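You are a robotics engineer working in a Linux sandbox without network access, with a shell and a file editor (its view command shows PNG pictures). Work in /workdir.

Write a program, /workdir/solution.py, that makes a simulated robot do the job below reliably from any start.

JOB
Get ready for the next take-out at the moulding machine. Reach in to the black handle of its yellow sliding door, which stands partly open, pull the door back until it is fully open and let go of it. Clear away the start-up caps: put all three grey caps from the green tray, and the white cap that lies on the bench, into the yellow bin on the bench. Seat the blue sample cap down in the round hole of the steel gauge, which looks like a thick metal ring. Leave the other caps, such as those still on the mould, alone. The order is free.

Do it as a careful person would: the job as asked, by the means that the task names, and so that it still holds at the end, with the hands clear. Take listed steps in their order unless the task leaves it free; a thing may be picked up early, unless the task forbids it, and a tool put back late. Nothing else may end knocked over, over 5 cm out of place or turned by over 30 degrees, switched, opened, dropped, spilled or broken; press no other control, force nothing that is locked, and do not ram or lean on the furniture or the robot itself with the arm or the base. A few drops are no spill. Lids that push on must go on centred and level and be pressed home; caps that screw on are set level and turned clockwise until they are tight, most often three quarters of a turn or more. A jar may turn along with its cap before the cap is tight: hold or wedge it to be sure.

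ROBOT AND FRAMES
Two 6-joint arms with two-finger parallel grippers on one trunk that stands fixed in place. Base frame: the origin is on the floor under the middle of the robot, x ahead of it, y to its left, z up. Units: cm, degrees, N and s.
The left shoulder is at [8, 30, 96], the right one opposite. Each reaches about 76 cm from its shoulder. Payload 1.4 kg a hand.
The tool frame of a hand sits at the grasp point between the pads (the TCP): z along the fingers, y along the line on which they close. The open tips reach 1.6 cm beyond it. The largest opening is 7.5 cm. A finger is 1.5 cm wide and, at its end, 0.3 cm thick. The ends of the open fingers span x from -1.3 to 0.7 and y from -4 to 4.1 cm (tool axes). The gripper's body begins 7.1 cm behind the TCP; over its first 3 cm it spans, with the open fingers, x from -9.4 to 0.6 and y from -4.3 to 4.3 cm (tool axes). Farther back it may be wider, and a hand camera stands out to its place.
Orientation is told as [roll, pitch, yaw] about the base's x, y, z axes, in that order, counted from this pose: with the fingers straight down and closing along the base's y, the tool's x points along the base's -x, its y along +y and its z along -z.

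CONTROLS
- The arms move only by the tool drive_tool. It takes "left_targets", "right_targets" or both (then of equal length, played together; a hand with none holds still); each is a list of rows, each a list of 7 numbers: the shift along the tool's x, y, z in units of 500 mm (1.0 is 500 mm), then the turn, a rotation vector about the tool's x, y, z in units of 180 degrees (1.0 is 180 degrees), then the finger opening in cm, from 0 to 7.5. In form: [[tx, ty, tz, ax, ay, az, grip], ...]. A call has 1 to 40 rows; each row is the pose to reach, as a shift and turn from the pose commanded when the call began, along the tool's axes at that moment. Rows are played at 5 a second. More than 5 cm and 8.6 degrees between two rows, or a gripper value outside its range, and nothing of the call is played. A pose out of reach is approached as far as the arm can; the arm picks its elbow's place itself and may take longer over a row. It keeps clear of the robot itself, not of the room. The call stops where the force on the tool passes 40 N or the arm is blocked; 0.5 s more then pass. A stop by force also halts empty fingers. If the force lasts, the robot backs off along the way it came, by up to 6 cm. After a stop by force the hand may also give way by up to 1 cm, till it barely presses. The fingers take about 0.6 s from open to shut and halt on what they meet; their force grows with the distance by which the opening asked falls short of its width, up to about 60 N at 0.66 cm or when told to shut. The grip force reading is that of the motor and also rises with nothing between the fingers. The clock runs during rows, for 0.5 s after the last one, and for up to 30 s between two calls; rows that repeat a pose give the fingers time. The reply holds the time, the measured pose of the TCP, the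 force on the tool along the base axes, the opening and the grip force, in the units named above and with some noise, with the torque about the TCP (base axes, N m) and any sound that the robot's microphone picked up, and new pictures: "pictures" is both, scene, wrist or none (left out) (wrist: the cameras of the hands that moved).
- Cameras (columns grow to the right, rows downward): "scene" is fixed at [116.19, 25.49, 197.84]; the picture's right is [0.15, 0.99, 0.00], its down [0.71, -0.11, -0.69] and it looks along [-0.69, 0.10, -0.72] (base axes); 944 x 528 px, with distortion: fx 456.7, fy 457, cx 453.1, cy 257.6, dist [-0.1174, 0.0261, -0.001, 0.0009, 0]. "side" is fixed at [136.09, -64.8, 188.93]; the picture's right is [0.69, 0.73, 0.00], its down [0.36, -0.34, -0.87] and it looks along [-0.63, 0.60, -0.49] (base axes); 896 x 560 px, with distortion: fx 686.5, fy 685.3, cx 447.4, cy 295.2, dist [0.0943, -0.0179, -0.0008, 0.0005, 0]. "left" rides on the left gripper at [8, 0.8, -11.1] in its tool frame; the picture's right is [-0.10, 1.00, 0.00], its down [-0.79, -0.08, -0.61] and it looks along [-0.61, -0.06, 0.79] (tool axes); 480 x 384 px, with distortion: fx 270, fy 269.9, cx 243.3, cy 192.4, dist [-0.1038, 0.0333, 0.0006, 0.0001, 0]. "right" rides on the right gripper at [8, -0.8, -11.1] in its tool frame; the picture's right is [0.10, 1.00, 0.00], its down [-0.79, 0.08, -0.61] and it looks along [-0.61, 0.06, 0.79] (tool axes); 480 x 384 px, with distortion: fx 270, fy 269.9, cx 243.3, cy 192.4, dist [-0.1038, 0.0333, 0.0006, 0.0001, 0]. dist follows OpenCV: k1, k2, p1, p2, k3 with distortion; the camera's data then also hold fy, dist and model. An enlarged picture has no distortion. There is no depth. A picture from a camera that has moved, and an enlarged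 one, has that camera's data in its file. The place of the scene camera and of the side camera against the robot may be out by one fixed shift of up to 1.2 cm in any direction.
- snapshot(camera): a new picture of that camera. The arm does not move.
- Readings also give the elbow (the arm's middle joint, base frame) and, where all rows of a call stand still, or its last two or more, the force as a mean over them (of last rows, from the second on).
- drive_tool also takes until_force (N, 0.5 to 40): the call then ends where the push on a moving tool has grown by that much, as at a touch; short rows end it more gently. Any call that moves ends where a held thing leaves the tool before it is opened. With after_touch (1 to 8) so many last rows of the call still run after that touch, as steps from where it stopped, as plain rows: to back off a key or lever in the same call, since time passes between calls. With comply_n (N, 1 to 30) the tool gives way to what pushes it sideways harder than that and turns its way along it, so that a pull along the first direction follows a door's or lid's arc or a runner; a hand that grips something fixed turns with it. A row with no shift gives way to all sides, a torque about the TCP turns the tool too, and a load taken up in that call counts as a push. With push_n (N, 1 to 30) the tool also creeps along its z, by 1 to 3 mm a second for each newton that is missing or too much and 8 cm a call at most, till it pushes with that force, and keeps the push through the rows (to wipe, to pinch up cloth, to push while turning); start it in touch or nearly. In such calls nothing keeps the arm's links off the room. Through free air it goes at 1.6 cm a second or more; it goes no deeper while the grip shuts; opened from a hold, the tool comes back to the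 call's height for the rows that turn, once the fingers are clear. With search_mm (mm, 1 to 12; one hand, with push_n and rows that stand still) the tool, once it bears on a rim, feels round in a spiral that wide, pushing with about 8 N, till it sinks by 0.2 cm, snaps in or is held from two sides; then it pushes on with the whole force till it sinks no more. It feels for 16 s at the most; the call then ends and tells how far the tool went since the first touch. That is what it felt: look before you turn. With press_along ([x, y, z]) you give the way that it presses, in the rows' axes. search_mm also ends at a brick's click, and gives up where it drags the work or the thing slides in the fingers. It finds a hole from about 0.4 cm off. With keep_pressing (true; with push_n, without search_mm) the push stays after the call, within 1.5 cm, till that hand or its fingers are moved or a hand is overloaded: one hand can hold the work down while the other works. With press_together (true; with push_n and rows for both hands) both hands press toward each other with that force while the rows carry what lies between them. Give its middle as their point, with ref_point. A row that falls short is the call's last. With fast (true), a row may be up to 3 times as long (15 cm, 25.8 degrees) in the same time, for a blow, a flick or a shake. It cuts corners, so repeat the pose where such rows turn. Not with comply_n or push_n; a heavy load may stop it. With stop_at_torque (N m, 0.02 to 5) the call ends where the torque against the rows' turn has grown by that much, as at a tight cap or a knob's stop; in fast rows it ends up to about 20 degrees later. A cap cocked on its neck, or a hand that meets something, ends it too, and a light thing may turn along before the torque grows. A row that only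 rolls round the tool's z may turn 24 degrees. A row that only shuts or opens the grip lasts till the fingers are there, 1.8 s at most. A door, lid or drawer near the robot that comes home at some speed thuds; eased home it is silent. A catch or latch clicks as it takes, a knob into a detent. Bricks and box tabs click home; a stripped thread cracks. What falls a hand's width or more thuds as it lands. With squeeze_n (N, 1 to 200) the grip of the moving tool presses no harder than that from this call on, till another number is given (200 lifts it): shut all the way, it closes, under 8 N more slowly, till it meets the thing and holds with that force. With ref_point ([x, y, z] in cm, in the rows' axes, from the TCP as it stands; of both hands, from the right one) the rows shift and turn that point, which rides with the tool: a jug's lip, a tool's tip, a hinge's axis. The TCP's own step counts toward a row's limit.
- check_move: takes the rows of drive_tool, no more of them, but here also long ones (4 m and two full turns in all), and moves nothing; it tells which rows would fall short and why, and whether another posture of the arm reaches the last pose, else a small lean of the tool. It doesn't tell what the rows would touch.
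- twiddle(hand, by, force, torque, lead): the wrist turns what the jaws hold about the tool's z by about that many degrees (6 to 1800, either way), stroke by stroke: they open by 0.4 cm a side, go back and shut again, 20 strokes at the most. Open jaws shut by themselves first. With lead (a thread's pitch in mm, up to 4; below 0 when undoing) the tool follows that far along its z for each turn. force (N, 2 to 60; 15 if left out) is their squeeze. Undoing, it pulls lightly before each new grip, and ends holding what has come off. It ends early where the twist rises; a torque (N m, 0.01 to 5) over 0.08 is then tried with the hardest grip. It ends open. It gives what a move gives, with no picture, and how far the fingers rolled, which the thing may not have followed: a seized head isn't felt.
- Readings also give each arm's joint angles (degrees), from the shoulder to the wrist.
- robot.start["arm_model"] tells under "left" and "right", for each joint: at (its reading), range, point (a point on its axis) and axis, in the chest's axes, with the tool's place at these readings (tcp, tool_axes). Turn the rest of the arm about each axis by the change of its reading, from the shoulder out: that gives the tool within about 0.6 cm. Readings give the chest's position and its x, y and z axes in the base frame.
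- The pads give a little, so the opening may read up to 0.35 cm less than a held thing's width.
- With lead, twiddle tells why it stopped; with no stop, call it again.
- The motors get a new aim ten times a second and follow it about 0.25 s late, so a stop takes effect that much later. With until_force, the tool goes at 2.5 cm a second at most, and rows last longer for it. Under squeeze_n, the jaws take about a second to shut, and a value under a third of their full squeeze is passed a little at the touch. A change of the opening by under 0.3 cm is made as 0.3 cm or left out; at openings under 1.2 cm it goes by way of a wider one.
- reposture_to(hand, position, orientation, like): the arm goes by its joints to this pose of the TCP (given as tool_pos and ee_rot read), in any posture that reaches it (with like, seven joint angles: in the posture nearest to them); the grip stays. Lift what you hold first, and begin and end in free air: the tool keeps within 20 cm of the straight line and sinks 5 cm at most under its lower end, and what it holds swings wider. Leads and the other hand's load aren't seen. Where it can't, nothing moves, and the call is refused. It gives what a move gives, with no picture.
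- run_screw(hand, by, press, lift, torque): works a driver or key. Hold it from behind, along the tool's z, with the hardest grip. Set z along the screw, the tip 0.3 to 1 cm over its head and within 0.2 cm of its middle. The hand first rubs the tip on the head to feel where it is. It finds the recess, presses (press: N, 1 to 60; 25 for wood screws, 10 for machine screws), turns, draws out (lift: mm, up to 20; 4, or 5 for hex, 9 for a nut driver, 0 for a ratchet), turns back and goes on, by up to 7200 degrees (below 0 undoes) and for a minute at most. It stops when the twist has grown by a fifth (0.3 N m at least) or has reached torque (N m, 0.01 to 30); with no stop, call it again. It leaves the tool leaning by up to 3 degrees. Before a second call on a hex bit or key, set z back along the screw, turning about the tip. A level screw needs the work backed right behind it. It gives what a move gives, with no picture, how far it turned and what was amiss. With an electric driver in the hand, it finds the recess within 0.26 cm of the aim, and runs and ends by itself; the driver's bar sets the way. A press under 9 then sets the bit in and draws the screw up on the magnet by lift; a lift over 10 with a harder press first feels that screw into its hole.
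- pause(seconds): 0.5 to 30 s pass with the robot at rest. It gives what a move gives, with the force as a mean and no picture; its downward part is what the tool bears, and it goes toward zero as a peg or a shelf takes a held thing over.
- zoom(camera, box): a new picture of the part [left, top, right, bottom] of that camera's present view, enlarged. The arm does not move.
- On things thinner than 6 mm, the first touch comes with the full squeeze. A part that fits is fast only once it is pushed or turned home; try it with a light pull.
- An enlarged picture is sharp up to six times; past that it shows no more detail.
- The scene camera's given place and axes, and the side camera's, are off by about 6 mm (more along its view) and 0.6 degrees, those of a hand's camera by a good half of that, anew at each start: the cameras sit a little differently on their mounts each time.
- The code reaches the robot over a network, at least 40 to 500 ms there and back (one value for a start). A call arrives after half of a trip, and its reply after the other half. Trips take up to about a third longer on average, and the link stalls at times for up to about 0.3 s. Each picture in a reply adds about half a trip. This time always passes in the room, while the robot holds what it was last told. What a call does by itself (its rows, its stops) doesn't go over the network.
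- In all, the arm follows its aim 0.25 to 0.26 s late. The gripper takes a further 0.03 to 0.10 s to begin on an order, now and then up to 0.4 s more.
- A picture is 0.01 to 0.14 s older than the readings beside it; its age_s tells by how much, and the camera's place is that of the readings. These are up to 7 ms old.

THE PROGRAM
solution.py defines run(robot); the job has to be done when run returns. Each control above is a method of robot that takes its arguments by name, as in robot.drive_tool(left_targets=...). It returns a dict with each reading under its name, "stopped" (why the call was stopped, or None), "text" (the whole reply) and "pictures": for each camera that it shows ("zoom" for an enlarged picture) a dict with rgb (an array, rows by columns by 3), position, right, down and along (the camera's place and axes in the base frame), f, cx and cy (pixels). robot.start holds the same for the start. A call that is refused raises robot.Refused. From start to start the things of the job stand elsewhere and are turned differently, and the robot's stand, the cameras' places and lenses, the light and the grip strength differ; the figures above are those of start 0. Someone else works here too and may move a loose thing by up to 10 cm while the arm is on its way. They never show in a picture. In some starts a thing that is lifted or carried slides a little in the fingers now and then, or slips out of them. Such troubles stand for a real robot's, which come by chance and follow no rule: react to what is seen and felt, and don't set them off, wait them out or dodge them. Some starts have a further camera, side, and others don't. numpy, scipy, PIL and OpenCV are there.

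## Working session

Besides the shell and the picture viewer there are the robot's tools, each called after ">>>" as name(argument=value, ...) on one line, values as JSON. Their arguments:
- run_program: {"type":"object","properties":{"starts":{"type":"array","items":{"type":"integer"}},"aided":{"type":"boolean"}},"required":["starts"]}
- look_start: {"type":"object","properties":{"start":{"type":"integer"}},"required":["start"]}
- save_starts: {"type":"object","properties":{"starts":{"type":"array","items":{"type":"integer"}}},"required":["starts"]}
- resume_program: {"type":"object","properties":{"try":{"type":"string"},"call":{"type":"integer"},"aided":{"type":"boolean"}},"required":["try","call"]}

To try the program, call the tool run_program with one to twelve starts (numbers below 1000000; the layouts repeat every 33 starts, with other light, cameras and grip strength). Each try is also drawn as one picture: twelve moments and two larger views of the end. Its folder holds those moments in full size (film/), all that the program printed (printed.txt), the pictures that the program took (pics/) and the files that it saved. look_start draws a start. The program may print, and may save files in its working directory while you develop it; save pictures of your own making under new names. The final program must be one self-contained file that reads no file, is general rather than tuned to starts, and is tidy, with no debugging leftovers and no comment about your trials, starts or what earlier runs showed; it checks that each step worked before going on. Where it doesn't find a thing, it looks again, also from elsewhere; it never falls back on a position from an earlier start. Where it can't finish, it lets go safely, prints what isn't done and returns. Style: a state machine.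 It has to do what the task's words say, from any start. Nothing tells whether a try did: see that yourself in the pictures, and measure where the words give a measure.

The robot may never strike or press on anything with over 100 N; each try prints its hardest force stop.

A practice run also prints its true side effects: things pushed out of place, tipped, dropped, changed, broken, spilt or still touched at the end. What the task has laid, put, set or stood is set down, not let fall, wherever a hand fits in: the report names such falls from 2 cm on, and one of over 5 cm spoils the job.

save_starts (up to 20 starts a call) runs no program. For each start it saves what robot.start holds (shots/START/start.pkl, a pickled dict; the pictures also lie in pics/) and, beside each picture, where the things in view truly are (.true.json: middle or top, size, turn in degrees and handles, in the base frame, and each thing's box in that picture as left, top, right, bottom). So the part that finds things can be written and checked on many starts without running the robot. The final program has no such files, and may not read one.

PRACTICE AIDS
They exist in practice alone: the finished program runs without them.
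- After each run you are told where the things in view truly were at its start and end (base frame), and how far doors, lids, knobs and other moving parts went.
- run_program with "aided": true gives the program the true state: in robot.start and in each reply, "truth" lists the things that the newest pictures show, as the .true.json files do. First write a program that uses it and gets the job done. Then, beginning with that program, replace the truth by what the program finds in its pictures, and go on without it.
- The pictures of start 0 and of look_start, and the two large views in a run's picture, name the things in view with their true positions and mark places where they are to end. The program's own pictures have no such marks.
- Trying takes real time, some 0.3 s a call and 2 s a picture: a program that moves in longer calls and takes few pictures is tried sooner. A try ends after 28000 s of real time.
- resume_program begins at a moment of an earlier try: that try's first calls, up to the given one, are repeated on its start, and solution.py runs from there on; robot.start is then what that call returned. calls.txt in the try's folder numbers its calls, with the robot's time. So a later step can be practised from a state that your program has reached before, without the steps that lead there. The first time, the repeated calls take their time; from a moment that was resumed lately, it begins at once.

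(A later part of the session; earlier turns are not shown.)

```bash
cd /workdir; cat parts/3_door*; cat parts/6_plan*
```

```text
# ----------------------------------------------------------------------------- the door

class Door(Frame):
    """The sliding door.  Its frame has the base's axes and lies in the middle of the handle's bar."""

    HEIGHT = 122.2                                      # of the bar's middle above the floor
    FACE, FRONT, WINDOW = 5.1, 6.3, -10.8               # y of the yellow face; x of its front edge and of the window
    BOTTOM, SILL, LINTEL = -39.6, -13.0, 35.6           # z of the door's lower edge and of the window's edges
    HANDLE = np.array([[0, FACE, -11.6], [0, 0, -8.4], [0, 0, 8.4], [0, FACE, 11.6]])
    RADIUS, THICKNESS = 1.55, 0.4
    RANGE = (5.0, 33.0, HEIGHT - 2.5), (90.0, 80.0, HEIGHT + 2.5)
    WALL = 3.0                                          # y beyond which everything counts as machine

    def __init__(self, belief):
        super().__init__(belief, pose(self.RANGE[1]))
        self.shape, self.found = None, False

    @property
    def wall(self):
        return self.place[1] + self.WALL

    @classmethod
    def borders(cls, step):
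        """Points along the borders of the yellow face, and their outward normals."""
        lines = (((cls.FRONT, cls.BOTTOM + 2), (cls.FRONT, cls.LINTEL), (1, 0)),
                 ((cls.WINDOW, cls.SILL + 2), (cls.WINDOW, cls.LINTEL - 2), (-1, 0)),
                 ((cls.WINDOW - 2, cls.SILL), (cls.WINDOW - 25, cls.SILL), (0, 1)),
                 ((cls.WINDOW - 2, cls.LINTEL), (cls.WINDOW - 15, cls.LINTEL), (0, -1)),
                 ((cls.FRONT - 2, cls.BOTTOM), (cls.FRONT - 17, cls.BOTTOM), (0, -1)))
        rows = np.vstack([np.linspace((*a, *normal), (*b, *normal), int(length(np.subtract(b, a)) / step) + 1)
                          for a, b, normal in lines])
        return np.insert(rows[:, :2], 1, cls.FACE, 1), np.insert(rows[:, 2:], 1, 0, 1)

    @classmethod
    def spine(cls, step):
        """Points along the middle of the handle, and its direction at each."""
        pieces = [(np.linspace(a, b, int(length(b - a) / step) + 2)[1:-1], (b - a) / length(b - a))
                  for a, b in zip(cls.HANDLE, cls.HANDLE[1:])]
        return np.vstack([points for points, _ in pieces]), np.vstack([points * 0 + way for points, way in pieces])

    def outline(self, eye):
        """The edges of the yellow paint, as seen from a point in the door's frame."""
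        points, normals = self.borders(1.2)
        points[:, 1] += self.THICKNESS * (((eye - points) * normals).sum(1) > 0)
        sight = (eye - points) / length(eye - points)[:, None]
        spine, along = self.spine(0.7)
        open_view = length(np.cross(spine - points[:, None], sight[:, None])).min(1) > self.RADIUS + 0.5
        rows = [np.c_[points, np.cross(normals, (0, 1, 0)), normals][open_view]]
        aside = np.cross(along, eye - spine)
        aside /= length(aside)[:, None]
        for normals in (aside, -aside):
            points = spine - self.RADIUS * normals
            behind = eye + (points - eye) * ((self.FACE - eye[1]) / (points[:, 1] - eye[1]))[:, None]
            sight = (eye - points) / length(eye - points)[:, None]
            alone = length(np.cross(spine - points[:, None], sight[:, None])).min(1) > self.RADIUS - 0.1
            rows.append(np.c_[points, along, normals][alone & (behind[:, 0] < self.FRONT - 0.4) & (behind[:, 0] > self.WINDOW + 0.4)])
        rows = np.vstack(rows)
        return Edges([np.c_[rows, np.tile((0, PAINT), (len(rows), 1))]])

    def seek(self, view):
        """The handle's place at which the picture best shows the door's pattern of yellow; None if it does not."""
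        paint = tint(view.image, "yellow") * ramp(view.image.max(-1), 50, 90) * 2 - 1
        layers = np.dstack([cv2.GaussianBlur(paint, (0, 0), 1.5) * view.free, view.free])
        (points, normals), spine = self.borders(4.0), self.spine(1.5)[0]
        probes = np.vstack([points + k * normals for k in (-0.6, -1.5, -4.0, 0.6, 1.8, 4.5)] + [spine])
        signs = np.r_[np.repeat((1, 1, 1, -1, -1, -1), len(points)), np.full(len(spine), -3)]

        def cost(places):
            seen = sample(layers, view.project(places[:, None] + probes))
            return -(seen[..., 0] @ signs) / np.maximum(seen[..., 1] @ np.abs(signs) + 20, 130)

        at, least = search(cost, *self.RANGE, 4800, 7)
        return at if least < -0.45 else None

    def fit(self, view):
        """Follow the edges from the present pose; tells whether they fit."""
        fit = Fit(view, [self])
        for reach in (2.5, 1.0):
            self.shape = self.outline(place(view.camera.pose) - self.place)
            fit.refine(reach * view.scale(self.place), 4)
        good = fit.quality[self] > 0.68 and fit.share[self] > 0.25
        fit.keep() if good else fit.undo()
        return good

    def observe(self, view):
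        """Find the door in a picture of a hand's camera, first where it was; tells whether it is seen."""
        self.loosen(1.0)
        if self.found and self.fit(view):
            return True
        at, last = self.seek(view), self.pose
        if at is not None:
            self.reset(pose(at), 6.0)
            if self.fit(view):
                self.found = True
                return True
            self.reset(last, 1.0)
        return False

    def clearance(self, points):
        """Distance of points from the machine's side and from the handle."""
        x, y, z = np.moveaxis(points - self.place.astype(points.dtype), -1, 0)
        handle = np.sqrt(x ** 2 + np.minimum(y, 0) ** 2 + np.maximum(np.abs(z) - 11, 0) ** 2) - self.RADIUS
        return np.minimum(self.WALL - y, handle)


# ----------------------------------------------------------------------------- planning

FAR = 5.0                                                   # clearances are not told apart beyond this
STAND = (18.5, 44.0, 89.5)                                  # how far the robot's own stand reaches in x, y and z
PAD = np.array([0.0, 0.0, 0.8])                             # the point between the pads that takes hold of a cap
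SHAFT = (0.0, 2.5, 5.0, 8.0, 11.5)                          # heights passed on the way out of the bin
PARK = {"left": np.array([0.0, -10, 80, 60, 0, 0]), "right": np.array([-50.0, -10, 80, 60, 0, 0])}     # joint angles
RAISED = np.array([0.0, 85, 50, 0, 0])                      # the other joints' angles for a swing over everything
HANDLE_OPENING, HANDLE_GAPS = 6.0, (1.7, 4.0)               # of the fingers, before and when they hold the handle
DOOR_TRAVEL = 36.0                                          # the pull for which the arm's reach is planned

# The cap enters the gauge canted, low edge first.  That edge draws the gauge along a little, which centres the two,
# while the cap is turned level.  Each stage: the cant, how far the edge is past the bore's wall and over the gauge's
# top, and the forces with which it presses against the wall and downward.
SEATING = ((18, -0.8, 0.9, 0, 0), (18, -0.8, -0.55, 0, 0), (18, 0.2, -0.6, 2.6, 1.0),
           (9, 0.3, -0.6, 2.6, 1.0), (0, 0.3, -0.7, 2.6, 1.0), (0, 0.0, -1.45, 0, 2.0))


class Grip(NamedTuple):
    """A way to hold a cap."""
    opening: float      # before taking hold
    released: float     # the opening that lets go
    aside: float        # of the cap's middle from the pads, along the closing line
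    depth: float        # of the pads below the cap's rim
    squeeze: float
    gaps: tuple         # the readings between which the fingers hold the cap

    def pose(self, at, heading, lean):
        """The hand's pose on a cap that stands at a place."""
        R = hand_axes(heading, lean)
        return pose(at + (CAP.height - self.depth) * UP - self.aside * R[..., 1] - R @ PAD, R)


PINCHES = [Grip(2.2, 1.5, aside, 0.6, 20.0, (0.1, 1.4)) for aside in (2.75, -2.75)]      # by the wall
CLASP = Grip(WIDEST, 6.5, 0.0, 0.6, 20.0, (4.8, 6.2))                                     # round the outside
HIGH_CLASP = CLASP._replace(released=7.2, depth=0.1, squeeze=28.0)                        # leaves the lower part free


def search(cost, low, high, count=1200, rounds=5):
    """The cheapest point of a box and its cost, by sampling that closes in on the best few."""
    rng, low, high = np.random.default_rng(0), np.array(low, float), np.array(high, float)
    points = rng.uniform(low, high, (count, len(low)))
    costs = cost(points)
    for k in range(rounds):
        best = np.argsort(costs)[:16 // (k + 1) + 1]
        near = np.repeat(points[best], count // 4 // len(best), 0)
        near = np.clip(near + rng.normal(size=near.shape) * (high - low) * 0.08 * 0.6 ** k, low, high)
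        points, costs = np.vstack([points[best], near]), np.r_[costs[best], cost(near)]
    return points[costs.argmin()], costs.min()


def lack(value, wanted):
    """The square of the share by which a value falls short of what is wanted."""
    return np.maximum(1 - value / wanted, 0) ** 2


class Planner:
    """Finds poses and ways for one arm that it reaches and that keep clear of everything."""

    def __init__(self, scene, side):
        self.scene, self.side, self.hand = scene, side, scene.hands[side]
        self.other, self.joints = SIDES[side == "left"], self.hand.joints_for

    def lifted(self, T, rise):
        """Poses straight above the given ones, leaning further forward where the arm needs it to reach."""
        outward = (place(T) - SHOULDER[self.side]) * (1, 1, 0)
        hinge = np.cross(outward / length(outward)[..., None], UP)
        tries = np.array([pose(place(T) + np.multiply.outer(rise, UP), turn(hinge * np.radians(extra)) @ axes(T))
                          for extra in (0, 3, 6, 10, 15, 22, 30)])
        room = np.minimum(joint_room(self.joints(tries)), 3)
        return np.take_along_axis(tries, room.argmax(0)[None, ..., None, None], 0)[0]

    def line(self, poses):
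        """The joint path of straight ways from the hand through poses; None if it leaves the reach."""
        stops = [self.hand.pose, *poses]
        path = self.joints(np.vstack([between(a, b, np.linspace(0, 1, int(length(place(b) - place(a))) + 3)[1:])
                                      for a, b in zip(stops, stops[1:])]))
        return np.clip(path, JOINT_LOW, JOINT_HIGH) if joint_room(path).min() > -2.5 else None

    def point_room(self, points, skip=()):
        """Least distance of each row of points from the things, the machine and the robot's stand."""
        points = points.astype(np.float32)
        x, y, z = np.moveaxis(points, -1, 0)
        room = np.minimum(np.maximum(np.maximum(x - STAND[0], np.abs(y) - STAND[1]), z - STAND[2]), FAR)
        room = np.minimum(room, self.scene.door.clearance(points))
        for thing in self.scene.standing():
            if thing not in skip:
                (cx, cy, cz), span = thing.place, length(thing.shape.half) + FAR
                near = (z < cz + thing.shape.height + FAR) & (np.abs(x - cx) < span) & (np.abs(y - cy) < span)
                local = carry(inverse(thing.pose).astype(np.float32), points[near])
                harmless = 0.7 * (thing.kind == "binned")
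                room[near] = np.minimum(room[near], thing.shape.clearance(local) + harmless)
        return room.min(-1)

    def link_room(self, q):
        """Least distance of the arm's links from the machine, the bench things and the other, parked arm."""
        balls = self.hand.links_at(q)
        room = np.minimum(balls[..., 2] - (BENCH + TRAY.height), self.scene.door.clearance(balls))
        for box in self.scene.all("bin"):
            room = np.minimum(room, BIN.clearance(carry(inverse(box.pose), balls)))
        theirs = np.vstack([link_balls(self.other, PARK[self.other]),
                            carry(tool_pose(self.other, PARK[self.other]), np.array([[-3, 0, -4.0]]))])
        room = np.minimum(room, length(balls[..., None, :] - theirs).min(-1) - 12)
        return np.minimum((room - LINK_RADIUS).min(-1), FAR)

    def room(self, T, gap, held=None, skip=()):
        """Clearance of the arm at hand poses, with a cap at the pose `held` in the hand; below zero out of reach."""
        q = self.joints(T)
        room = np.full(len(T), -9.0)
        ok = joint_room(q) > 0
        if ok.any():
            points = carry(T[ok], hand_points(round(gap * 2) / 2))
            room[ok] = np.minimum.reduce([self.point_room(points, skip), self.link_room(q[ok]),
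                                          points[..., 2].min(-1) - BENCH + 0.3])
            if held is not None:
                points = carry(T[ok] @ held, CAP_POINTS)
                room[ok] = np.minimum.reduce([room[ok], self.point_room(points, skip) + 0.5,
                                              points[..., 2].min(-1) - BENCH + 0.6])
        return room

    def strain(self, T):
        """A cost for postures near the limits of the joints; very high beyond them."""
        q = self.joints(T)
        room = joint_room(q)
        return np.where(room > 1.5, 2 * lack(room, 16) + 6 * lack(room, 5) + (q[:, 4] / 60) ** 2 + (q[:, 5] / 110) ** 2, 500)

    def route(self, goal, gap, held=None, skip=()):
        """Legs of a clear way from the present pose to a goal, going over things where needed; None if there is none."""
        here = self.hand.pose
        ends = self.room(np.array([here, goal]), gap, held, skip)
        best = (-np.inf, None)
        rises = sorted(((a, b) for a in (0, 3, 6, 10, 15) for b in (0, 3, 6, 10, 15)), key=sum)
        for detour, (first, last) in product(range(4), rises):
            up, down = self.joints(self.lifted(here, float(first))), self.joints(self.lifted(goal, float(last)))
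            swing_first, swing_last = np.r_[down[0], up[1:]], np.r_[up[0], down[1:]]
            via = (up, swing_first, swing_last, np.r_[(up[0] + down[0]) / 2, RAISED])[detour]
            stops = [self.hand.arm.joints, up, via, down, self.joints(goal)]
            if joint_room(np.array(stops[1:])).min() < 0:
                continue
            legs = [np.linspace(a, b, int(np.abs(b - a).max() / 1.5) + 3)[1:] for a, b in zip(stops, stops[1:])
                    if np.abs(b - a).max() > 0.6] or [stops[-1][None]]
            poses = self.hand.pose_at(np.vstack(legs))
            wanted = np.minimum.reduce([np.full(len(poses), 2.2)] + [
                min(end, 2.2) - 0.3 + 0.25 * length((place(poses) - place(T))[:, :2]) for end, T in zip(ends, (here, goal))])
            spare = (self.room(poses, gap, held, skip) - wanted).min()
            if spare >= 0:
                return legs
            best = max(best, (spare, legs), key=lambda option: option[0])
        return best[1] if best[0] > -0.8 else None

    def lookout(self, point, gap, held=None, distance=27.0, aside=0.0):
        """A hand pose from which the camera sees a point well, as steeply as the reach allows."""
        mount = self.scene.cameras[self.side].own
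        bearing = np.degrees(np.arctan2(*(point - SHOULDER[self.side])[1::-1]))

        def poses(x):
            R = hand_axes(x[:, 0], x[:, 1])
            sight = R @ (-np.sin(0.28), 0, np.cos(0.28))
            return pose(point - x[:, 2:] * sight - R @ place(mount), R)

        def cost(x):
            T = poses(x)
            return (self.strain(T) + 30 * lack(self.room(T, gap, held), 4.5) + (x[:, 1] / 25) ** 2
                    + ((x[:, 0] - bearing - aside) / 25) ** 2 + ((x[:, 2] - distance) / 6) ** 2)

        x, least = search(cost, (bearing - 60, -20, distance - 5), (bearing + 60, 50, distance + 25), 400, 3)
        return poses(x[None])[0] if least < 40 else None

    def grasp(self, cap, grip, lean=15.0, firmness=0.3, seat=None):
        """The cost, heading and lean of the best grasp on a cap; a hand that leans alike must also reach a seat."""
        def ease(T, gap, skip):
            above = self.lifted(T, 4.5)
            return (self.strain(T) + self.strain(above)) / 2 + 60 * lack(self.room(T, gap, skip=skip), 1.3)

        def cost(x):
            total = ease(grip.pose(cap.place, x[:, 0], x[:, 1]), grip.opening, [cap]) + firmness * ((x[:, 1] - lean) / 10) ** 2
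            if seat:
                total += ease(grip.pose(seat.place + 2.2 * UP, x[:, 2], x[:, 1]), 6.5, [cap, seat])
            return total

        x, least = search(cost, (-160, -25, -160), (160, 60, 160), 1200 if seat else 600, 4)
        return least, x[0], x[1]

    def rise_needed(self, points, margin):
        """How far each row of points has to go up to clear the bin's floor and everything else."""
        points = points.astype(np.float32)
        rise = BENCH + BIN.floor + margin / 2 - points[..., 2]
        for thing in self.scene.standing():
            keep, top = margin / 2 if thing.kind == "binned" else margin, thing.place[2] + thing.shape.height
            near = (points[..., 2] < top + keep) & (np.abs(points[..., :2] - thing.place[:2].astype(np.float32))
                                                    < length(thing.shape.half) + keep).all(-1)
            aside = np.maximum(thing.shape.aside(carry(inverse(thing.pose).astype(np.float32), points[near])), 0)
            over = top + np.sqrt(np.maximum(keep ** 2 - aside ** 2, 0)) - points[near, 2]
            rise[near] = np.maximum(rise[near], np.where(aside < keep, over, -9))
        return rise.max(-1)

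    def drop(self, held, gap, margin=1.0):
        """The cost and hand pose of the best way to set a held cap down in the bin, keeping a margin to its walls."""
        box, middle = self.scene.one("bin"), carry(held, MIDDLE)[0]
        bearing = np.degrees(np.arctan2(*(box.place - SHOULDER[self.side])[1::-1]))

        def poses(x):
            R = hand_axes(bearing + x[:, 2], x[:, 3]) @ spin(2, x[:, 4])
            T = pose(carry(box.pose, np.pad(x[:, :2], ((0, 0), (0, 1))) + MIDDLE + BIN.floor * UP) - R @ middle, R)
            ok, fall = joint_room(self.joints(shifted(T, 2 * UP))) > 0, np.full(len(x), 99.0)
            fall[ok] = np.maximum(self.rise_needed(carry(T[ok], hand_points(gap)), margin),
                                  self.rise_needed(carry(T[ok] @ held, CAP_POINTS), margin / 2))
            fall -= np.clip(fall - 3.2, 0, 0.7)                 # rather brush the rim than let the cap fall far
            return shifted(T, fall[:, None] * UP), fall

        def cost(x):
            T, fall = poses(x)
            total = 3 * fall + 8 * np.maximum(fall - 1.4, 0) + 15 * np.maximum(fall - 3.8, 0)
            total += (tilt(T @ held) / 40) ** 4 + 0.6 * (8 - length(x[:, :2])) + self.strain(T) / 2
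            best = np.argsort(total)[:60]
            total += 200
            total[best] += (self.strain(self.lifted(T[best], SHAFT[-1])) / 2 - 200
                            + 60 * lack(self.link_room(self.joints(T[best])), 1.0)
                            + sum(60 * lack(self.room(self.lifted(T[best], rise), gap, held), 0.9 * margin) for rise in SHAFT[2:4]))
            return total

        reach = BIN.half - BIN.wall - CAP.half - 0.3
        x, least = search(cost, (*-reach, -45, 0, -90), (*reach, 45, 70, 90), 4800, 7)
        return least, poses(x[None])[0][0]

    def stand(self, held, gap, point, within):
        """A hand pose that stands a held cap on a free spot amid the known things, if possible within reach of a point."""
        scene = self.scene
        known = np.vstack([carry(thing.pose, thing.shape.plan) for thing in scene.standing() if not thing.doubtful])
        bench = ConvexHull(known[:, :2]).equations

        def poses(x):
            at = np.c_[x[:, :2], [scene.floor_at((*xy, 0)) + 0.3 for xy in x[:, :2]]]
            return pose(at, spin(2, x[:, 2])) @ inverse(held)

        def cost(x):
            T, at = poses(x), np.c_[x[:, :2], np.full(len(x), BENCH + 1.0)]
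            inside = -(x[:, :2] @ bench[:, :2].T + bench[:, 2]).max(1)
            return (self.strain(T) + self.strain(self.lifted(T, 4.5)) + 60 * lack(self.room(T, gap, held), 1.0)
                    + 60 * lack(inside, 3.5) + 30 * lack(self.point_room(at[:, None]), FAR)
                    + np.maximum(length(at - point) - within, 0) / 2 + length(at - self.hand.place) / 15)

        x, least = search(cost, (*known.min(0)[:2], -180), (*known.max(0)[:2], 180), 1600, 5)
        return poses(x[None])[0] if least < 60 else None

    def pressing(self, T, force):
        """The pose to aim at so that the soft arm, held back at T, presses with a force."""
        q = self.joints(T)
        levers = np.degrees(place(tool_pose(self.side, q + np.eye(6)) - tool_pose(self.side, q))) / 100
        return self.hand.pose_at(q + np.degrees(levers @ force / STIFFNESS))

    def seating(self, held, heading, way):
        """The hand's poses at the stages of seating a cap that has this heading, its low edge so far round from it."""
        top = pose(self.scene.one("gauge").place + GAUGE.height * UP, spin(2, heading + way))
        from_edge = pose((-CAP.corner, 0, 0), spin(2, -way)) @ inverse(held)
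        return np.array([top @ pose((CAP.corner + past, 0, over), spin(1, cant)) @ from_edge for cant, past, over, *_ in SEATING])

    def seat(self, held, home):
        """The heading and way with which the arm best seats a held cap, drawing the gauge homeward; None if it cannot."""
        gauge = self.scene.one("gauge")

        def cost(x):
            stages, way = self.seating(held, x[:, 0], x[:, 1]), spin(2, x[:, 0] + x[:, 1])
            drawn = carry(pose(gauge.place + UP, way), GAUGE.plan[::4] + (1.5, 0, 0))
            return (np.mean([self.strain(T) for T in (*stages, self.lifted(stages[0], 2.5), self.lifted(stages[-1], 5.0))], 0)
                    + sum(30 * lack(self.room(T, HIGH_CLASP.released, skip=[gauge]), 1.2) for T in stages[[1, -1]])
                    + 3 * lack(self.point_room(drawn, [gauge]), 1.5) + 6 * np.cos(np.radians(x[:, 1])) ** 2
                    + np.clip(way[..., 0] @ (gauge.place - home), -3, 3))

        x, least = search(cost, (-180, -180), (180, 180), 800, 4)
        return x if least < 45 else None

    def press(self, cap):
        """The hand's pose with the tips of the shut fingers on the floor of a cap that is seated in the gauge."""
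        def poses(x):
            R = hand_axes(x[:, 0], x[:, 1])
            return pose((*cap.place[:2], BENCH + GAUGE.floor + CAP.floor) - 1.6 * R[..., 2], R)

        def cost(x):
            return self.strain(poses(x)) + self.strain(self.lifted(poses(x), 6.0)) + (x[:, 1] / 15) ** 2

        return poses(search(cost, (-90, 0), (90, 50), 300, 3)[0][None])[0]

    def pull(self):
        """The hand's pose on the door's handle, such that the arm can follow the door all the way; None if it cannot."""
        door = self.scene.door

        def poses(x):
            return pose(door.place + x[:, 2:] * UP, hand_axes(x[:, 0], x[:, 1])) @ pose((0, 0, 0.5))

        def cost(x):
            T = poses(x)
            stops = [shifted(T, (-back, 0, 0)) for back in np.linspace(0, DOOR_TRAVEL, 7)]
            stops = [shifted(T, -9 * T[:, :3, 2])] + stops + [shifted(stops[-2], -5 * T[:, :3, 2])]
            q = self.joints(np.array(stops))
            face = door.place[1] + door.FACE - carry(T, hand_points(HANDLE_OPENING))[..., 1].max(1)
            return (np.mean([self.strain(stop) for stop in stops], 0) + 30 * lack(self.link_room(q).min(0), 2.0)
                    + (np.diff(q[1:-1], axis=0) ** 2).sum((0, 2)) / 70 ** 2 + 30 * lack(face, 1.6)
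                    + ((x[:, 0] - 65) / 40) ** 2 + ((x[:, 1] - 90) / 30) ** 2 + (x[:, 2] / 6) ** 2)

        x, least = search(cost, (5, 55, -5), (100, 120, 5), 800, 5)
        return poses(x[None])[0] if least < 45 else None

    def retreat(self):
        """The pose to which the opened hand backs off the handle: straight back, but for what the reach demands."""
        def poses(x):
            return self.hand.pose @ pose(x[:, :3], turn(np.radians(x[:, 3:])))

        def cost(x):
            T = poses(x)
            return (self.strain(T) + 30 * lack(self.room(T, HANDLE_OPENING), 1.5)
                    + (((x - (0, 0, -7, 0, 0, 0)) / (1.5, 0.7, 2, 10, 10, 10)) ** 2).sum(1)
                    + (((self.joints(T) - self.hand.arm.joints) / 30) ** 2).sum(1))

        return poses(search(cost, (-3, -1.5, -8, -25, -25, -5), (3, 1.5, -5, 25, 25, 5), 400, 4)[0][None])[0]
```

```bash
cd /workdir; grep -i door runs/026_start124/trace.txt | head -40; cat runs/026_start124/printed.txt | head -30; cat tr.sh; ls runs/026_start124 runs/026_start124/pics | head -120
```

```text
  0     0 find_door right
  5    18    door True was [ 90.   80.  124.7] now [ 73.67  39.41 122.42] true [[74.2, 40.3, 122.2]] hand [ 35.97  26.56 113.85] [42, 65, 2]
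112   312    door True was [ 73.87  39.67 122.01] now [ 74.23  39.9  121.7 ] true [[74.2, 40.3, 122.2]] hand [ 58.3   34.66 119.04] [18, 97, 0]
114   315    door False was [ 74.23  39.9  121.7 ] now [ 74.23  39.9  121.7 ] true [[74.2, 40.3, 122.2]] hand [ 67.18  37.51 120.13] [18, 98, -1]
115   317 find_door left
117   321    door True was [ 74.23  39.9  121.7 ] now [ 74.06  39.76 122.06] true [[74.2, 40.3, 122.2]] hand [ 36.03  26.19 114.19] [42, 65, 0]
119   326    door True was [ 74.06  39.76 122.06] now [ 74.27  39.87 121.68] true [[74.2, 40.3, 122.2]] hand [ 58.72  34.72 118.78] [18, 99, 0]
121   328    door True was [ 74.27  39.87 121.68] now [ 74.23  39.83 121.74] true [[74.2, 40.3, 122.2]] hand [ 67.23  37.53 119.85] [18, 99, 0]
123   335 pull_door left
167   389    door False was [ 42.04  39.83 121.74] now [ 42.04  39.83 121.74] true [[42.1, 40.3, 122.2]] hand [ 35.34  37.75 120.94] [19, 104, -5]
167   389 SETBACK the door has not stayed at its stop [ 35.34  37.75 120.94] gap 5.99
168   391 SETBACK the arm cannot follow the door [ 35.15  37.81 120.84] gap 5.99
169   392 SETBACK the arm cannot follow the door [ 35.    37.82 120.81] gap 5.99
170   394 SETBACK the arm cannot follow the door [ 34.9   37.81 120.86] gap 5.99
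171   395 SETBACK the arm cannot follow the door [ 34.78  37.84 120.72] gap 5.99
172   396 SETBACK the arm cannot follow the door [ 34.65  37.84 120.72] gap 5.99
173   398 SETBACK the arm cannot follow the door [ 34.5   37.82 120.77] gap 5.99
174   399 SETBACK the arm cannot follow the door [ 34.38  37.82 120.71] gap 5.99
175   400 SETBACK the arm cannot follow the door [ 34.29  37.8  120.8 ] gap 5.99
176   402 SETBACK the arm cannot follow the door [ 34.18  37.84 120.91] gap 5.99
177   403 SETBACK the arm cannot follow the door [ 34.07  37.87 120.87] gap 5.99
Setback in insert_sample: the cap does not go into the hole
Setback in grip_handle: the handle is not to be seen
Setback in pull_door: the door has not stayed at its stop
Setback in grip_handle: the arm cannot follow the door
Setback in grip_handle: the arm cannot follow the door
Setback in grip_handle: the arm cannot follow the door
Setback in grip_handle: the arm cannot follow the door
Setback in grip_handle: the arm cannot follow the door
Setback in grip_handle: the arm cannot follow the door
Setback in grip_handle: the arm cannot follow the door
Setback in grip_handle: the arm cannot follow the door
Setback in grip_handle: the arm cannot follow the door
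Setback in grip_handle: the arm cannot follow the door
Not done: pull the door fully open
#!/bin/bash
# tr.sh run from to : compact trace
awk -v a=${2:-0} -v b=${3:-9999} '$1>=a && $1<=b' /workdir/runs/$1/trace.txt | sed -E 's/ (tra|bin|gau|blu|pla)\([-0-9.]+,[-0-9.]+\)/ \1/g; s/ +/ /g; s/\| lost \[\]//' | cut -c1-${4:-190}
runs/026_start124:
calls.txt
film
film.png
log.pkl
ov
pics
printed.txt
solution.py
trace.txt

runs/026_start124/pics:
000_left.json
000_left.png
000_right.json
000_right.png
000_scene.json
000_scene.png
000_side.json
000_side.png
007_left.json
007_left.png
013_right.json
013_right.png
015_right.json
015_right.png
026_right.json
026_right.png
029_right.json
029_right.png
035_right.json
035_right.png
038_right.json
038_right.png
040_right.json
040_right.png
049_right.json
049_right.png
052_right.json
052_right.png
057_right.json
057_right.png
060_right.json
060_right.png
062_right.json
062_right.png
069_right.json
069_right.png
071_right.json
071_right.png
076_right.json
076_right.png
079_right.json
079_right.png
081_right.json
081_right.png
091_right.json
091_right.png
093_right.json
093_right.png
098_right.json
098_right.png
102_left.json
102_left.png
104_left.json
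104_left.png
110_left.json
110_left.png
112_left.json
112_left.png
115_left.json
115_left.png
119_left.json
119_left.png
124_left.json
124_left.png
126_left.json
126_left.png
128_left.json
128_left.png
133_left.json
133_left.png
137_left.json
137_left.png
140_left.json
140_left.png
142_left.json
142_left.png
144_left.json
144_left.png
147_left.json
147_left.png
150_left.json
150_left.png
152_left.json
152_left.png
201_left.json
201_left.png
215_zoom.json
215_zoom.png
216_zoom.json
216_zoom.png
218_left.json
218_left.png
220_left.json
220_left.png
```

```bash
cd /workdir; cat parts/2_vision*
```

```text
# ----------------------------------------------------------------------------- the filter

class Belief:
    """Small corrections to all frames, with their joint covariance."""

    def __init__(self):
        self.mean, self.cov = np.zeros(0), np.zeros((0, 0))

    def grow(self, spreads):
        """Add corrections with these standard deviations; gives their slots."""
        slots = len(self.mean) + np.arange(len(spreads))
        self.mean, self.cov = np.pad(self.mean, (0, len(slots))), np.pad(self.cov, (0, len(slots)))
        self.cov[slots, slots] = np.square(spreads)
        return slots

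    def forget(self, slots):
        self.mean[slots] = self.cov[slots] = self.cov[:, slots] = 0


class Frame:
    """A pose in its parent's frame: a nominal one, and a shift and turn that the filter estimates."""

    colour = None

    def __init__(self, belief, nominal, shift=0.0, degrees=0.0, parent=None):
        self.belief, self.slot = belief, belief.grow(np.zeros(6))
        self.reset(nominal, shift, degrees, parent)

    def reset(self, nominal, shift=0.0, degrees=0.0, parent=None):
        self.nominal, self.parent = nominal, parent
        self.belief.forget(self.slot)
        self.loosen(shift, degrees)

    def loosen(self, shift=0.0, degrees=0.0):
        self.belief.cov[self.slot, self.slot] += np.r_[shift * np.ones(3), np.radians(degrees) * np.ones(3)] ** 2

    def correction(self):
        values = self.belief.mean[self.slot]
        return pose(values[:3], cv2.Rodrigues(values[3:])[0])

    @property
    def own(self):
        return self.nominal @ self.correction()

    @property
    def pose(self):
        return self.parent.pose @ self.own if self.parent else self.own

    @property
    def place(self):
        return place(self.pose)

    def slots(self):
        return np.r_[self.slot, self.parent.slots()] if self.parent else self.slot


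class Hand(Frame):
    """A hand's true pose.  Each joint stands off its reading by a fixed offset and by some play that comes and goes."""

    OFFSETS = np.array([0.5, 0.7, 0.5, 2.5, 1.3, 1.3])      # usual sizes in degrees
    PLAY = np.array([0.15, 0.15, 0.12, 1.1, 0.6, 0.45])

    def __init__(self, belief, arm):
        super().__init__(belief, pose((0, 0, -0.3)), 0.2, 0.2)
        self.arm, self.side = arm, arm.side
        self.offsets, self.play, self.stand = (belief.grow(spreads) for spreads in (self.OFFSETS, self.PLAY, [0.3] * 3))
        self.lever = place(tool_pose(self.side, arm.joints + np.eye(6))) - place(tool_pose(self.side, arm.joints))

    def errors(self):
        """The joints' errors and the shift of the whole arm, which makes up for the offsets in the home posture."""
        mean = self.belief.mean
        return mean[self.offsets] + mean[self.play], mean[self.stand] - mean[self.offsets] @ self.lever

    def pose_at(self, q):
        """Where the hand is when its joints read q."""
        turns, shift = self.errors()
        return shifted(tool_pose(self.side, q + turns), shift) @ self.own

    def links_at(self, q):
        turns, shift = self.errors()
        return link_balls(self.side, q + turns) + shift

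    def joints_for(self, T):
        """What the joints read when the hand is at T."""
        turns, shift = self.errors()
        return solve_arm(self.side, shifted(T @ inverse(self.own), -shift)) - turns

    @property
    def pose(self):
        return self.pose_at(self.arm.joints)

    def slots(self):
        return np.r_[self.slot, self.offsets, self.play, self.stand]

    def forget_play(self):
        self.belief.forget(self.play)
        self.belief.cov[self.play, self.play] = self.PLAY ** 2


COLOURS = {"tray": "green", "bin": "yellow", "blue": "blue"}


class Thing(Frame):
    """Something with a shape; its frame lies in the middle of its underside."""

    def __init__(self, belief, kind, shape, *args, **kwargs):
        super().__init__(belief, *args, **kwargs)
        self.kind, self.shape = kind, shape
        self.lost = False       # a camera should have seen it at its place, and did not
        self.seen = False       # the newest picture showed it
        self.fallen = False     # it slipped from a hand, and may lie either way up
        self.witnesses = set()  # the cameras that have seen it

    @property
    def colour(self):
        return COLOURS.get(self.kind)

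    @property
    def doubtful(self):
        return self.shape is CAP and len(self.witnesses) < 2 and not self.fallen

    def holds(self, point, margin=0.0):
        """Whether a point lies within the outer wall, seen from above."""
        return self.shape.beyond(carry(inverse(self.pose), np.atleast_2d(point)))[0] < margin


# ----------------------------------------------------------------------------- pictures

def camera_pose(picture):
    return pose(picture["position"], Rotation.from_matrix(
        np.c_[picture["right"], picture["down"], picture["along"]]).as_matrix())


def sample(image, pixels):
    """Values of an image at pixel places of any array shape; zero outside."""
    grid = pixels.astype(np.float32).reshape(-1, pixels.shape[-2], 2)
    return cv2.remap(image, grid, None, cv2.INTER_LINEAR).reshape(pixels.shape[:-1] + image.shape[2:])


def ramp(value, low, high):
    return np.clip((value - low) / (high - low), 0, 1)


def tint(rgb, colour):
    """How clearly pixels have a colour, from 0 to 1."""
    red, green, blue = np.moveaxis(np.log(rgb + 8), -1, 0)
    if colour == "yellow":
        return ramp(green - blue, 0.3, 0.6) * ramp(red - green, -0.2, -0.05)
    if colour == "green":
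        return ramp(green - red, 0.2, 0.45) * ramp(green - blue, 0.0, 0.15)
    return ramp(blue - red, 0.4, 0.7) * ramp(blue - green, 0.15, 0.35)


def grain(image, blur, weak):
    """The direction of the edges at each pixel, as a vector at twice its angle; short where they are weak."""
    soft = np.sqrt(image)
    gx, gy = cv2.Sobel(soft, -1, 1, 0, scale=1 / 8), cv2.Sobel(soft, -1, 0, 1, scale=1 / 8)
    tensor = np.stack([(gx * gx - gy * gy).sum(-1), (2 * gx * gy).sum(-1), (gx * gx + gy * gy).sum(-1)], -1)
    tensor = cv2.GaussianBlur(tensor, (0, 0), blur)
    return tensor[..., :2] / (tensor[..., 2:] + weak)


class View:
    """A picture with its camera, and a mask of the parts that the robot does not hide."""

    def __init__(self, picture, camera):
        self.camera = camera
        self.focal = np.array([picture["f"], picture.get("fy", picture["f"])], float)
        self.centre = np.array([picture["cx"], picture["cy"]], float)
        self.lens = np.array(picture.get("dist", np.zeros(5)), float)
        self.image = cv2.GaussianBlur(np.asarray(picture["rgb"], np.float32), (0, 0), 0.8)
        self.grain = grain(self.image, 1.0, 0.01)
        self.free = np.ones(self.image.shape[:2], np.float32)

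    def project(self, points):
        """Pixel places of points in the base frame; far outside for points behind the camera."""
        local = carry(inverse(self.camera.pose), points)
        depth = np.maximum(local[..., 2], 0.05)
        x, y = local[..., 0] / depth, local[..., 1] / depth
        k1, k2, p1, p2, _ = self.lens
        r2 = np.minimum(x * x + y * y, 2.5)
        gain = 1 + r2 * (k1 + r2 * k2)
        bent = np.stack([x * gain + p1 * 2 * np.clip(x * y, -2, 2) + p2 * (r2 + 2 * np.minimum(x * x, 2.5)),
                         y * gain + p2 * 2 * np.clip(x * y, -2, 2) + p1 * (r2 + 2 * np.minimum(y * y, 2.5))], -1)
        return np.clip(bent * self.focal + self.centre, -9000, 9000)

    def scale(self, point):
        """Pixels to the centimetre at a point."""
        return self.focal[0] / length(point - place(self.camera.pose))

    def shows(self, points):
        return sample(self.free, self.project(points)) > 0.99

    def hide(self, corners, margin):
        """Mask a convex piece, widened by a margin in cm."""
        if (carry(inverse(self.camera.pose), corners)[:, 2] > 0.5).all():
            hull = cv2.convexHull(np.round(self.project(corners)).astype(np.int32))
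            cv2.fillConvexPoly(self.free, hull, 0)
            cv2.polylines(self.free, [hull], True, 0, int(2 * margin * self.scale(corners.mean(0))) + 1)

    def from_above(self, height, area, cell):
        """The picture and its mask, laid out on a level plane: rows along x, columns along y."""
        x, y = np.meshgrid(np.arange(area[0], area[1], cell), np.arange(area[2], area[3], cell), indexing="ij")
        pixels = self.project(np.stack([x, y, np.full_like(x, height)], -1))
        return sample(self.image, pixels), (sample(self.free, pixels) > 0.99).astype(np.float32)


# ----------------------------------------------------------------------------- finding things

class Plan:
    """The directions of a picture's edges and its colours, as if all lay on one level plane."""

    def __init__(self, view, height, area, cell):
        image, free = view.from_above(height, area, cell / 2)
        self.image, self.free = image[::2, ::2], cv2.erode(free, np.ones((5, 5), np.uint8))[::2, ::2]
        self.grain = grain(cv2.GaussianBlur(image, (0, 0), 0.7), 1.2, 0.02)[::2, ::2] * self.free[..., None]
        self.corner, self.cell = np.array([area[0], area[2]]), cell

    def total(self, layer, points, weights):
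        """For each cell, the weighted mean of a layer over points set off from it."""
        cells = points[:, :2] / self.cell
        reach = int(np.abs(cells).max()) + 2
        kernel, whole = np.zeros((2 * reach + 1,) * 2, np.float32), np.floor(cells).astype(int)
        for step in ((0, 0), (0, 1), (1, 0), (1, 1)):
            share = (1 - np.abs(cells - whole - step)).prod(1)
            np.add.at(kernel, tuple((whole + step + reach).T), weights * share / len(points))
        return cv2.filter2D(np.ascontiguousarray(layer, np.float32), -1, kernel, borderType=cv2.BORDER_CONSTANT)

    def outline(self, points, normals):
        """For each cell, how well the edges round it follow an outline; one at best."""
        double = 2 * np.arctan2(normals[:, 0], normals[:, 1])
        fit = self.total(self.grain[..., 0], points, np.cos(double)) + self.total(self.grain[..., 1], points, np.sin(double))
        return fit / np.maximum(self.total(self.free, points, 1.0), 0.65)

    def ring(self, radius):
        normals = spin(2, np.arange(0, 360, 3.0))[..., 0]
        return self.outline(radius * normals, normals)

    def peaks(self, score, least, spacing):
        """Places (x, y) of the best cells, best first."""
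        score, found = score.copy(), []
        while score.max() > least and len(found) < 20:
            i, j = np.unravel_index(score.argmax(), score.shape)
            found.append(self.corner + self.cell * np.array([i, j]))
            cv2.circle(score, (int(j), int(i)), int(spacing / self.cell), -1, -1)
        return found


def find_box(view, shape, colour, area):
    """The rough pose of the tray or the bin, by the colour and edges of its rim; None if not seen."""
    image, free = view.from_above(BENCH + shape.height, area, 1.0)
    patch = cv2.blur(tint(image, colour) * free * ramp(image.max(-1), 30, 70), (15, 15))
    if patch.max() < 0.25:
        return None
    best = (0.0, None)
    for _ in range(2):
        i, j = np.unravel_index(patch.argmax(), patch.shape)
        cv2.circle(patch, (int(j), int(i)), 25, 0, -1)
        x, y = area[0] + i, area[2] + j
        plan = Plan(view, BENCH + shape.height, (x - 32, x + 32, y - 32, y + 32), 0.5)
        coloured, rim = tint(plan.image, colour) * plan.free, shape.plan - shape.wall / 2 * shape.outward
        for heading in np.arange(0, 180, 3.0):
            R = spin(2, heading)
            seen = np.maximum(plan.total(plan.free, rim @ R.T, 1.0), 0.5)
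            score = plan.outline(rim @ R.T, shape.outward @ R.T) * (plan.total(coloured, rim @ R.T, 1.0) / seen) ** 2
            if score.max() > best[0]:
                best = (score.max(), pose((*plan.peaks(score, 0, 99)[0], BENCH), R))
        if best[0] > 0.55 or patch.max() < 0.25:
            break
    return best[1] if best[0] > 0.3 else None


def find_rounds(view, area):
    """Candidates for the gauge and for caps: lists of places (x, y)."""
    top, face, foot = (Plan(view, BENCH + z, area, 0.25) for z in (CAP.height + 0.2, GAUGE.height, 0.25))
    gauges = (face.ring(4.55) + face.ring(2.98)) * 0.42 + foot.ring(4.6) * 0.16
    caps = top.ring(2.75) * 0.75 + foot.ring(2.78) * 0.25
    return face.peaks(gauges, 0.45, 6.0), top.peaks(caps, 0.42, 1.2)


def cap_colour(view, T):
    """Blue or plain for a cap at this pose; None if that spot has another colour."""
    points = carry(T, np.vstack([CAP.plan[::2] * share for share in (0.35, 0.65, 0.85)]) + CAP.height * UP)
    rgb = sample(view.image, view.project(points))[view.shows(points)]
    if len(rgb) < 15 or tint(rgb, "green").mean() > 0.6 or tint(rgb, "yellow").mean() > 0.6:
        return None
    return "blue" if tint(rgb, "blue").mean() > 0.25 else "plain"


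# ----------------------------------------------------------------------------- fitting edges

def facing(view, thing):
    """For each edge point, how far its wall faces the camera: from -1 to 1."""
    sight = carry(inverse(thing.pose), place(view.camera.pose)[None]) - thing.shape.points
    return (sight * thing.shape.normals).sum(1) / length(sight[:, :2])


def visible_edges(view, thing, others):
    """Which edge points of a thing the view can show."""
    eye, points = place(view.camera.pose), carry(thing.pose, thing.shape.points)
    ok = ((thing.shape.kinds != FOOT) | (facing(view, thing) > 0.2)) & view.shows(points)
    for other in others:
        if other is not thing and ok.any():
            start, end = carry(inverse(other.pose), points), carry(inverse(other.pose), eye[None])
            rise = np.maximum(end[:, 2] - start[:, 2], 0.1)
            under, over = (np.clip((z - start[:, 2]) / rise, 0, 1) for z in (0, other.shape.height))
            beyond = other.shape.beyond(start + np.linspace(under, over, 8)[..., None] * (end - start))
            ok &= ~((beyond.min(0) < 0.2) & (beyond.max(0) > -other.shape.wall - 0.2) & (over > 0.004))
            if under.max() > 0:
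                ok &= ~((beyond[0] < 0) & (under > 0))
    return ok


class Trace:
    """Chosen edge points of a thing in a picture: their pixel places, outward normals and half band widths."""

    def __init__(self, view, thing, chosen):
        shape, T = thing.shape, thing.pose
        self.view, self.colour, self.kind, points = view, thing.colour, shape.kinds[0], shape.points[chosen]
        self.pixels = view.project(carry(T, points))
        along = view.project(carry(T, points + 0.05 * shape.tangents[chosen])) - self.pixels
        outward = view.project(carry(T, points + 0.05 * shape.normals[chosen])) - self.pixels
        normals = along[:, ::-1] * (1, -1) / (length(along)[:, None] + 1e-9)
        across, widths = (outward * normals).sum(1), shape.widths[chosen]
        self.normals = normals * np.where(across < 0, -1, 1)[:, None]
        self.half = np.where(widths > 0, np.maximum(np.abs(across) * widths * 10, 0.9), 0)[:, None]
        self.outmost = ((shape.kinds == FOOT) | (facing(view, thing) < 0.05))[chosen, None]
        wall = ((view.project(carry(T, points - UP)) - self.pixels) * self.normals).sum(1)
        self.over_wall = ~self.outmost & (wall[:, None] > 4.5)

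    def spots(self, offsets):
        return self.pixels[:, None] + offsets[..., None] * self.normals[:, None]

    def colours(self, offsets):
        sideways = (self.normals[:, ::-1] * (1, -1))[:, None]
        return sum(sample(self.view.image, self.spots(offsets) + k * sideways) for k in (-1.5, 0, 1.5)) / 3

    def contrast(self, offsets, span):
        outer, inner = self.colours(offsets + span), self.colours(offsets - span)
        if self.kind == DARK:
            return 60 * np.maximum(np.log((outer.max(-1) + 10) / (inner.max(-1) + 10)), 0) * ramp(inner.max(-1), 150, 90)
        if self.kind == PAINT:
            return np.maximum((inner - outer) @ (0.5, 0.5, -1.0), 0)
        return length(outer - inner)

    def plausible(self, offsets, span):
        """Whether the thing's colour lies inside an edge at these offsets, and ends or goes on outside as it should."""
        if not self.colour:
            return 1.0
        inner, outer = (tint(self.colours(offsets + self.half + side * (span + 1.5)), self.colour) for side in (-1, 1))
        return inner * np.where(self.outmost, 1 - outer, np.where(self.over_wall, outer, 1))

    def match(self, reach):
        """Seek each edge point along its normal: the places found, and weights from 0 to 1."""
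        offsets = reach[:, None] * np.linspace(-1, 1, 25)
        span = np.maximum(reach[:, None] / 24, 0.7)
        strength = (sum(np.sqrt(self.contrast(offsets + side * self.half, span) + 2) for side in (-1, 1)) / 2) ** 2 - 2
        strength *= sample(self.view.free, self.spots(offsets)) > 0.99
        gate = self.plausible(offsets, span) * np.ones_like(strength)
        rows, best = np.arange(len(reach)), np.argmax(strength * gate * np.exp(-np.linspace(-1, 1, 25) ** 2), 1)
        near = np.clip(best[:, None] + np.arange(-3, 4), 1, 23)
        top = near[rows, strength[rows[:, None], near].argmax(1)]
        before, peak, after = (strength[rows, top + k] for k in (-1, 0, 1))
        fraction = np.clip((before - after) / (2 * np.minimum(before + after - 2 * peak, -1e-3)), -1, 1)
        found = offsets[rows, top] + fraction * reach / 12
        weights = np.maximum(peak, 0) / (peak + 8) * gate[rows, best] * (peak >= np.maximum(before, after))
        return self.spots(found[:, None])[:, 0], weights

    def agreement(self):
        """For each edge point, how well the picture's edges run along it there: one at best, zero by chance."""
        x, y = self.normals.T
        fit = sum((sample(self.view.grain, self.spots(side * self.half))[:, 0] * np.c_[x * x - y * y, 2 * x * y]).sum(1)
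                  for side in (-1, 1)) / 2
        return fit * np.ravel(0.4 + 0.6 * self.plausible(0 * self.half, 0.7))


class Fit:
    """One update of the belief from one picture.  It changes the mean; keep() or undo() ends it."""

    def __init__(self, view, things, others=()):
        self.view, self.things, self.others, self.belief = view, things, others, view.camera.belief
        self.prior = self.belief.mean.copy()
        slots = np.unique(np.concatenate([frame.slots() for frame in (view.camera, *things)]))
        self.slots = slots[self.belief.cov[slots, slots] > 0]
        self.information = np.zeros((len(self.slots),) * 2)
        self.quality, self.footing, self.share = (dict.fromkeys(things, 0.0) for _ in range(3))

    def pixels(self, chosen):
        return self.view.project(np.vstack([carry(thing.pose, thing.shape.points[ok]) for thing, ok in chosen.items()]))

    def slopes(self, chosen, normals):
        """How far the chosen edge points move along their normals with each of the corrections."""
        mean, pixels, columns = self.belief.mean, self.pixels(chosen), []
        for slot in self.slots:
            mean[slot] += 1e-4
            columns.append(((self.pixels(chosen) - pixels) * normals).sum(1) / 1e-4)
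            mean[slot] -= 1e-4
        return np.array(columns).T

    def solve(self, slope, miss, weights, reach):
        """Move the mean so that edge points meet the targets that they now miss."""
        mean, slots = self.belief.mean, self.slots
        at_prior, left = miss - slope @ (mean - self.prior)[slots], miss
        for share in (1.0, 0.6, 0.35, 0.25):
            trust = weights / (1 + (left / np.maximum(share * reach, 0.6)) ** 2) ** 2
            self.information = slope.T @ (trust[:, None] * slope)
            self.pull = -np.linalg.solve(np.eye(len(slots)) + self.information @ self.belief.cov[np.ix_(slots, slots)],
                                         slope.T @ (trust * at_prior))
            change = self.belief.cov[:, slots] @ self.pull
            left = at_prior + slope @ change[slots]
        mean[:] = self.prior + change

    def surprise(self):
        """How unlikely the change was beforehand, as a squared number of standard deviations."""
        return float(self.pull @ (self.belief.mean - self.prior)[self.slots])

    def seed(self, sightings):
        """Start from rough poses at which things were found in this picture."""
        chosen, targets, normals = {}, [], []
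        for thing, T in sightings.items():
            points = carry(T, thing.shape.points)
            chosen[thing] = (thing.shape.kinds == RIM) & self.view.shows(points)
            targets.append(self.view.project(points[chosen[thing]]))
            along = self.view.project(points + 0.05 * thing.shape.tangents @ axes(T).T)[chosen[thing]] - targets[-1]
            normals.append(along[:, ::-1] * (1, -1) / (length(along)[:, None] + 1e-9))
        weights = np.concatenate([np.full(ok.sum(), (0.8 / self.view.scale(thing.place)) ** 2) for thing, ok in chosen.items()])
        targets, normals = np.vstack(targets), np.vstack(normals)
        for _ in range(3):
            self.solve(self.slopes(chosen, normals), ((self.pixels(chosen) - targets) * normals).sum(1), weights, 999)
        return self

    def refine(self, most=45.0, rounds=7):
        """Follow the edges in the picture, seeking each first as far as it is uncertain, up to so many pixels."""
        for share in np.linspace(1, 0, rounds) ** 2:
            chosen = {thing: ok for thing in self.things if (ok := visible_edges(self.view, thing, self.others)).sum() > 5}
            if not chosen:
                break
            traces = [Trace(self.view, thing, ok) for thing, ok in chosen.items()]
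            normals = np.vstack([trace.normals for trace in traces])
            slope = self.slopes(chosen, normals)
            spread = np.sqrt(np.abs((slope @ self.belief.cov[np.ix_(self.slots, self.slots)] * slope).sum(1)))
            reach = 2 + share * np.minimum(3 * spread, most)
            parts = np.split(reach, np.cumsum([len(trace.pixels) for trace in traces])[:-1])
            targets, weights = map(np.concatenate, zip(*(trace.match(part) for trace, part in zip(traces, parts))))
            weights *= np.concatenate([np.where(thing.shape.kinds[ok] == FOOT, 0.6 if thing.colour else 0.3, 1.0)
                                       for thing, ok in chosen.items()]) / (1.5 + (0.2 * reach) ** 2)
            self.solve(slope, ((self.pixels(chosen) - targets) * normals).sum(1), weights, reach)
        for thing, ok in chosen.items():
            fit, main = Trace(self.view, thing, ok).agreement(), thing.shape.kinds[ok] != FOOT
            self.share[thing] = main.sum() / (thing.shape.kinds != FOOT).sum()
            self.quality[thing], self.footing[thing] = (fit[part].mean() if part.any() else 0.0 for part in (main, ~main))
        return self

    def keep(self):
        cov, slots = self.belief.cov, self.slots
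        gain = np.linalg.solve(np.eye(len(slots)) + self.information @ cov[np.ix_(slots, slots)], self.information)
        cov -= cov[:, slots] @ gain @ cov[slots]
        cov[:] = (cov + cov.T) / 2

    def undo(self):
        self.belief.mean[:len(self.prior)] = self.prior
```

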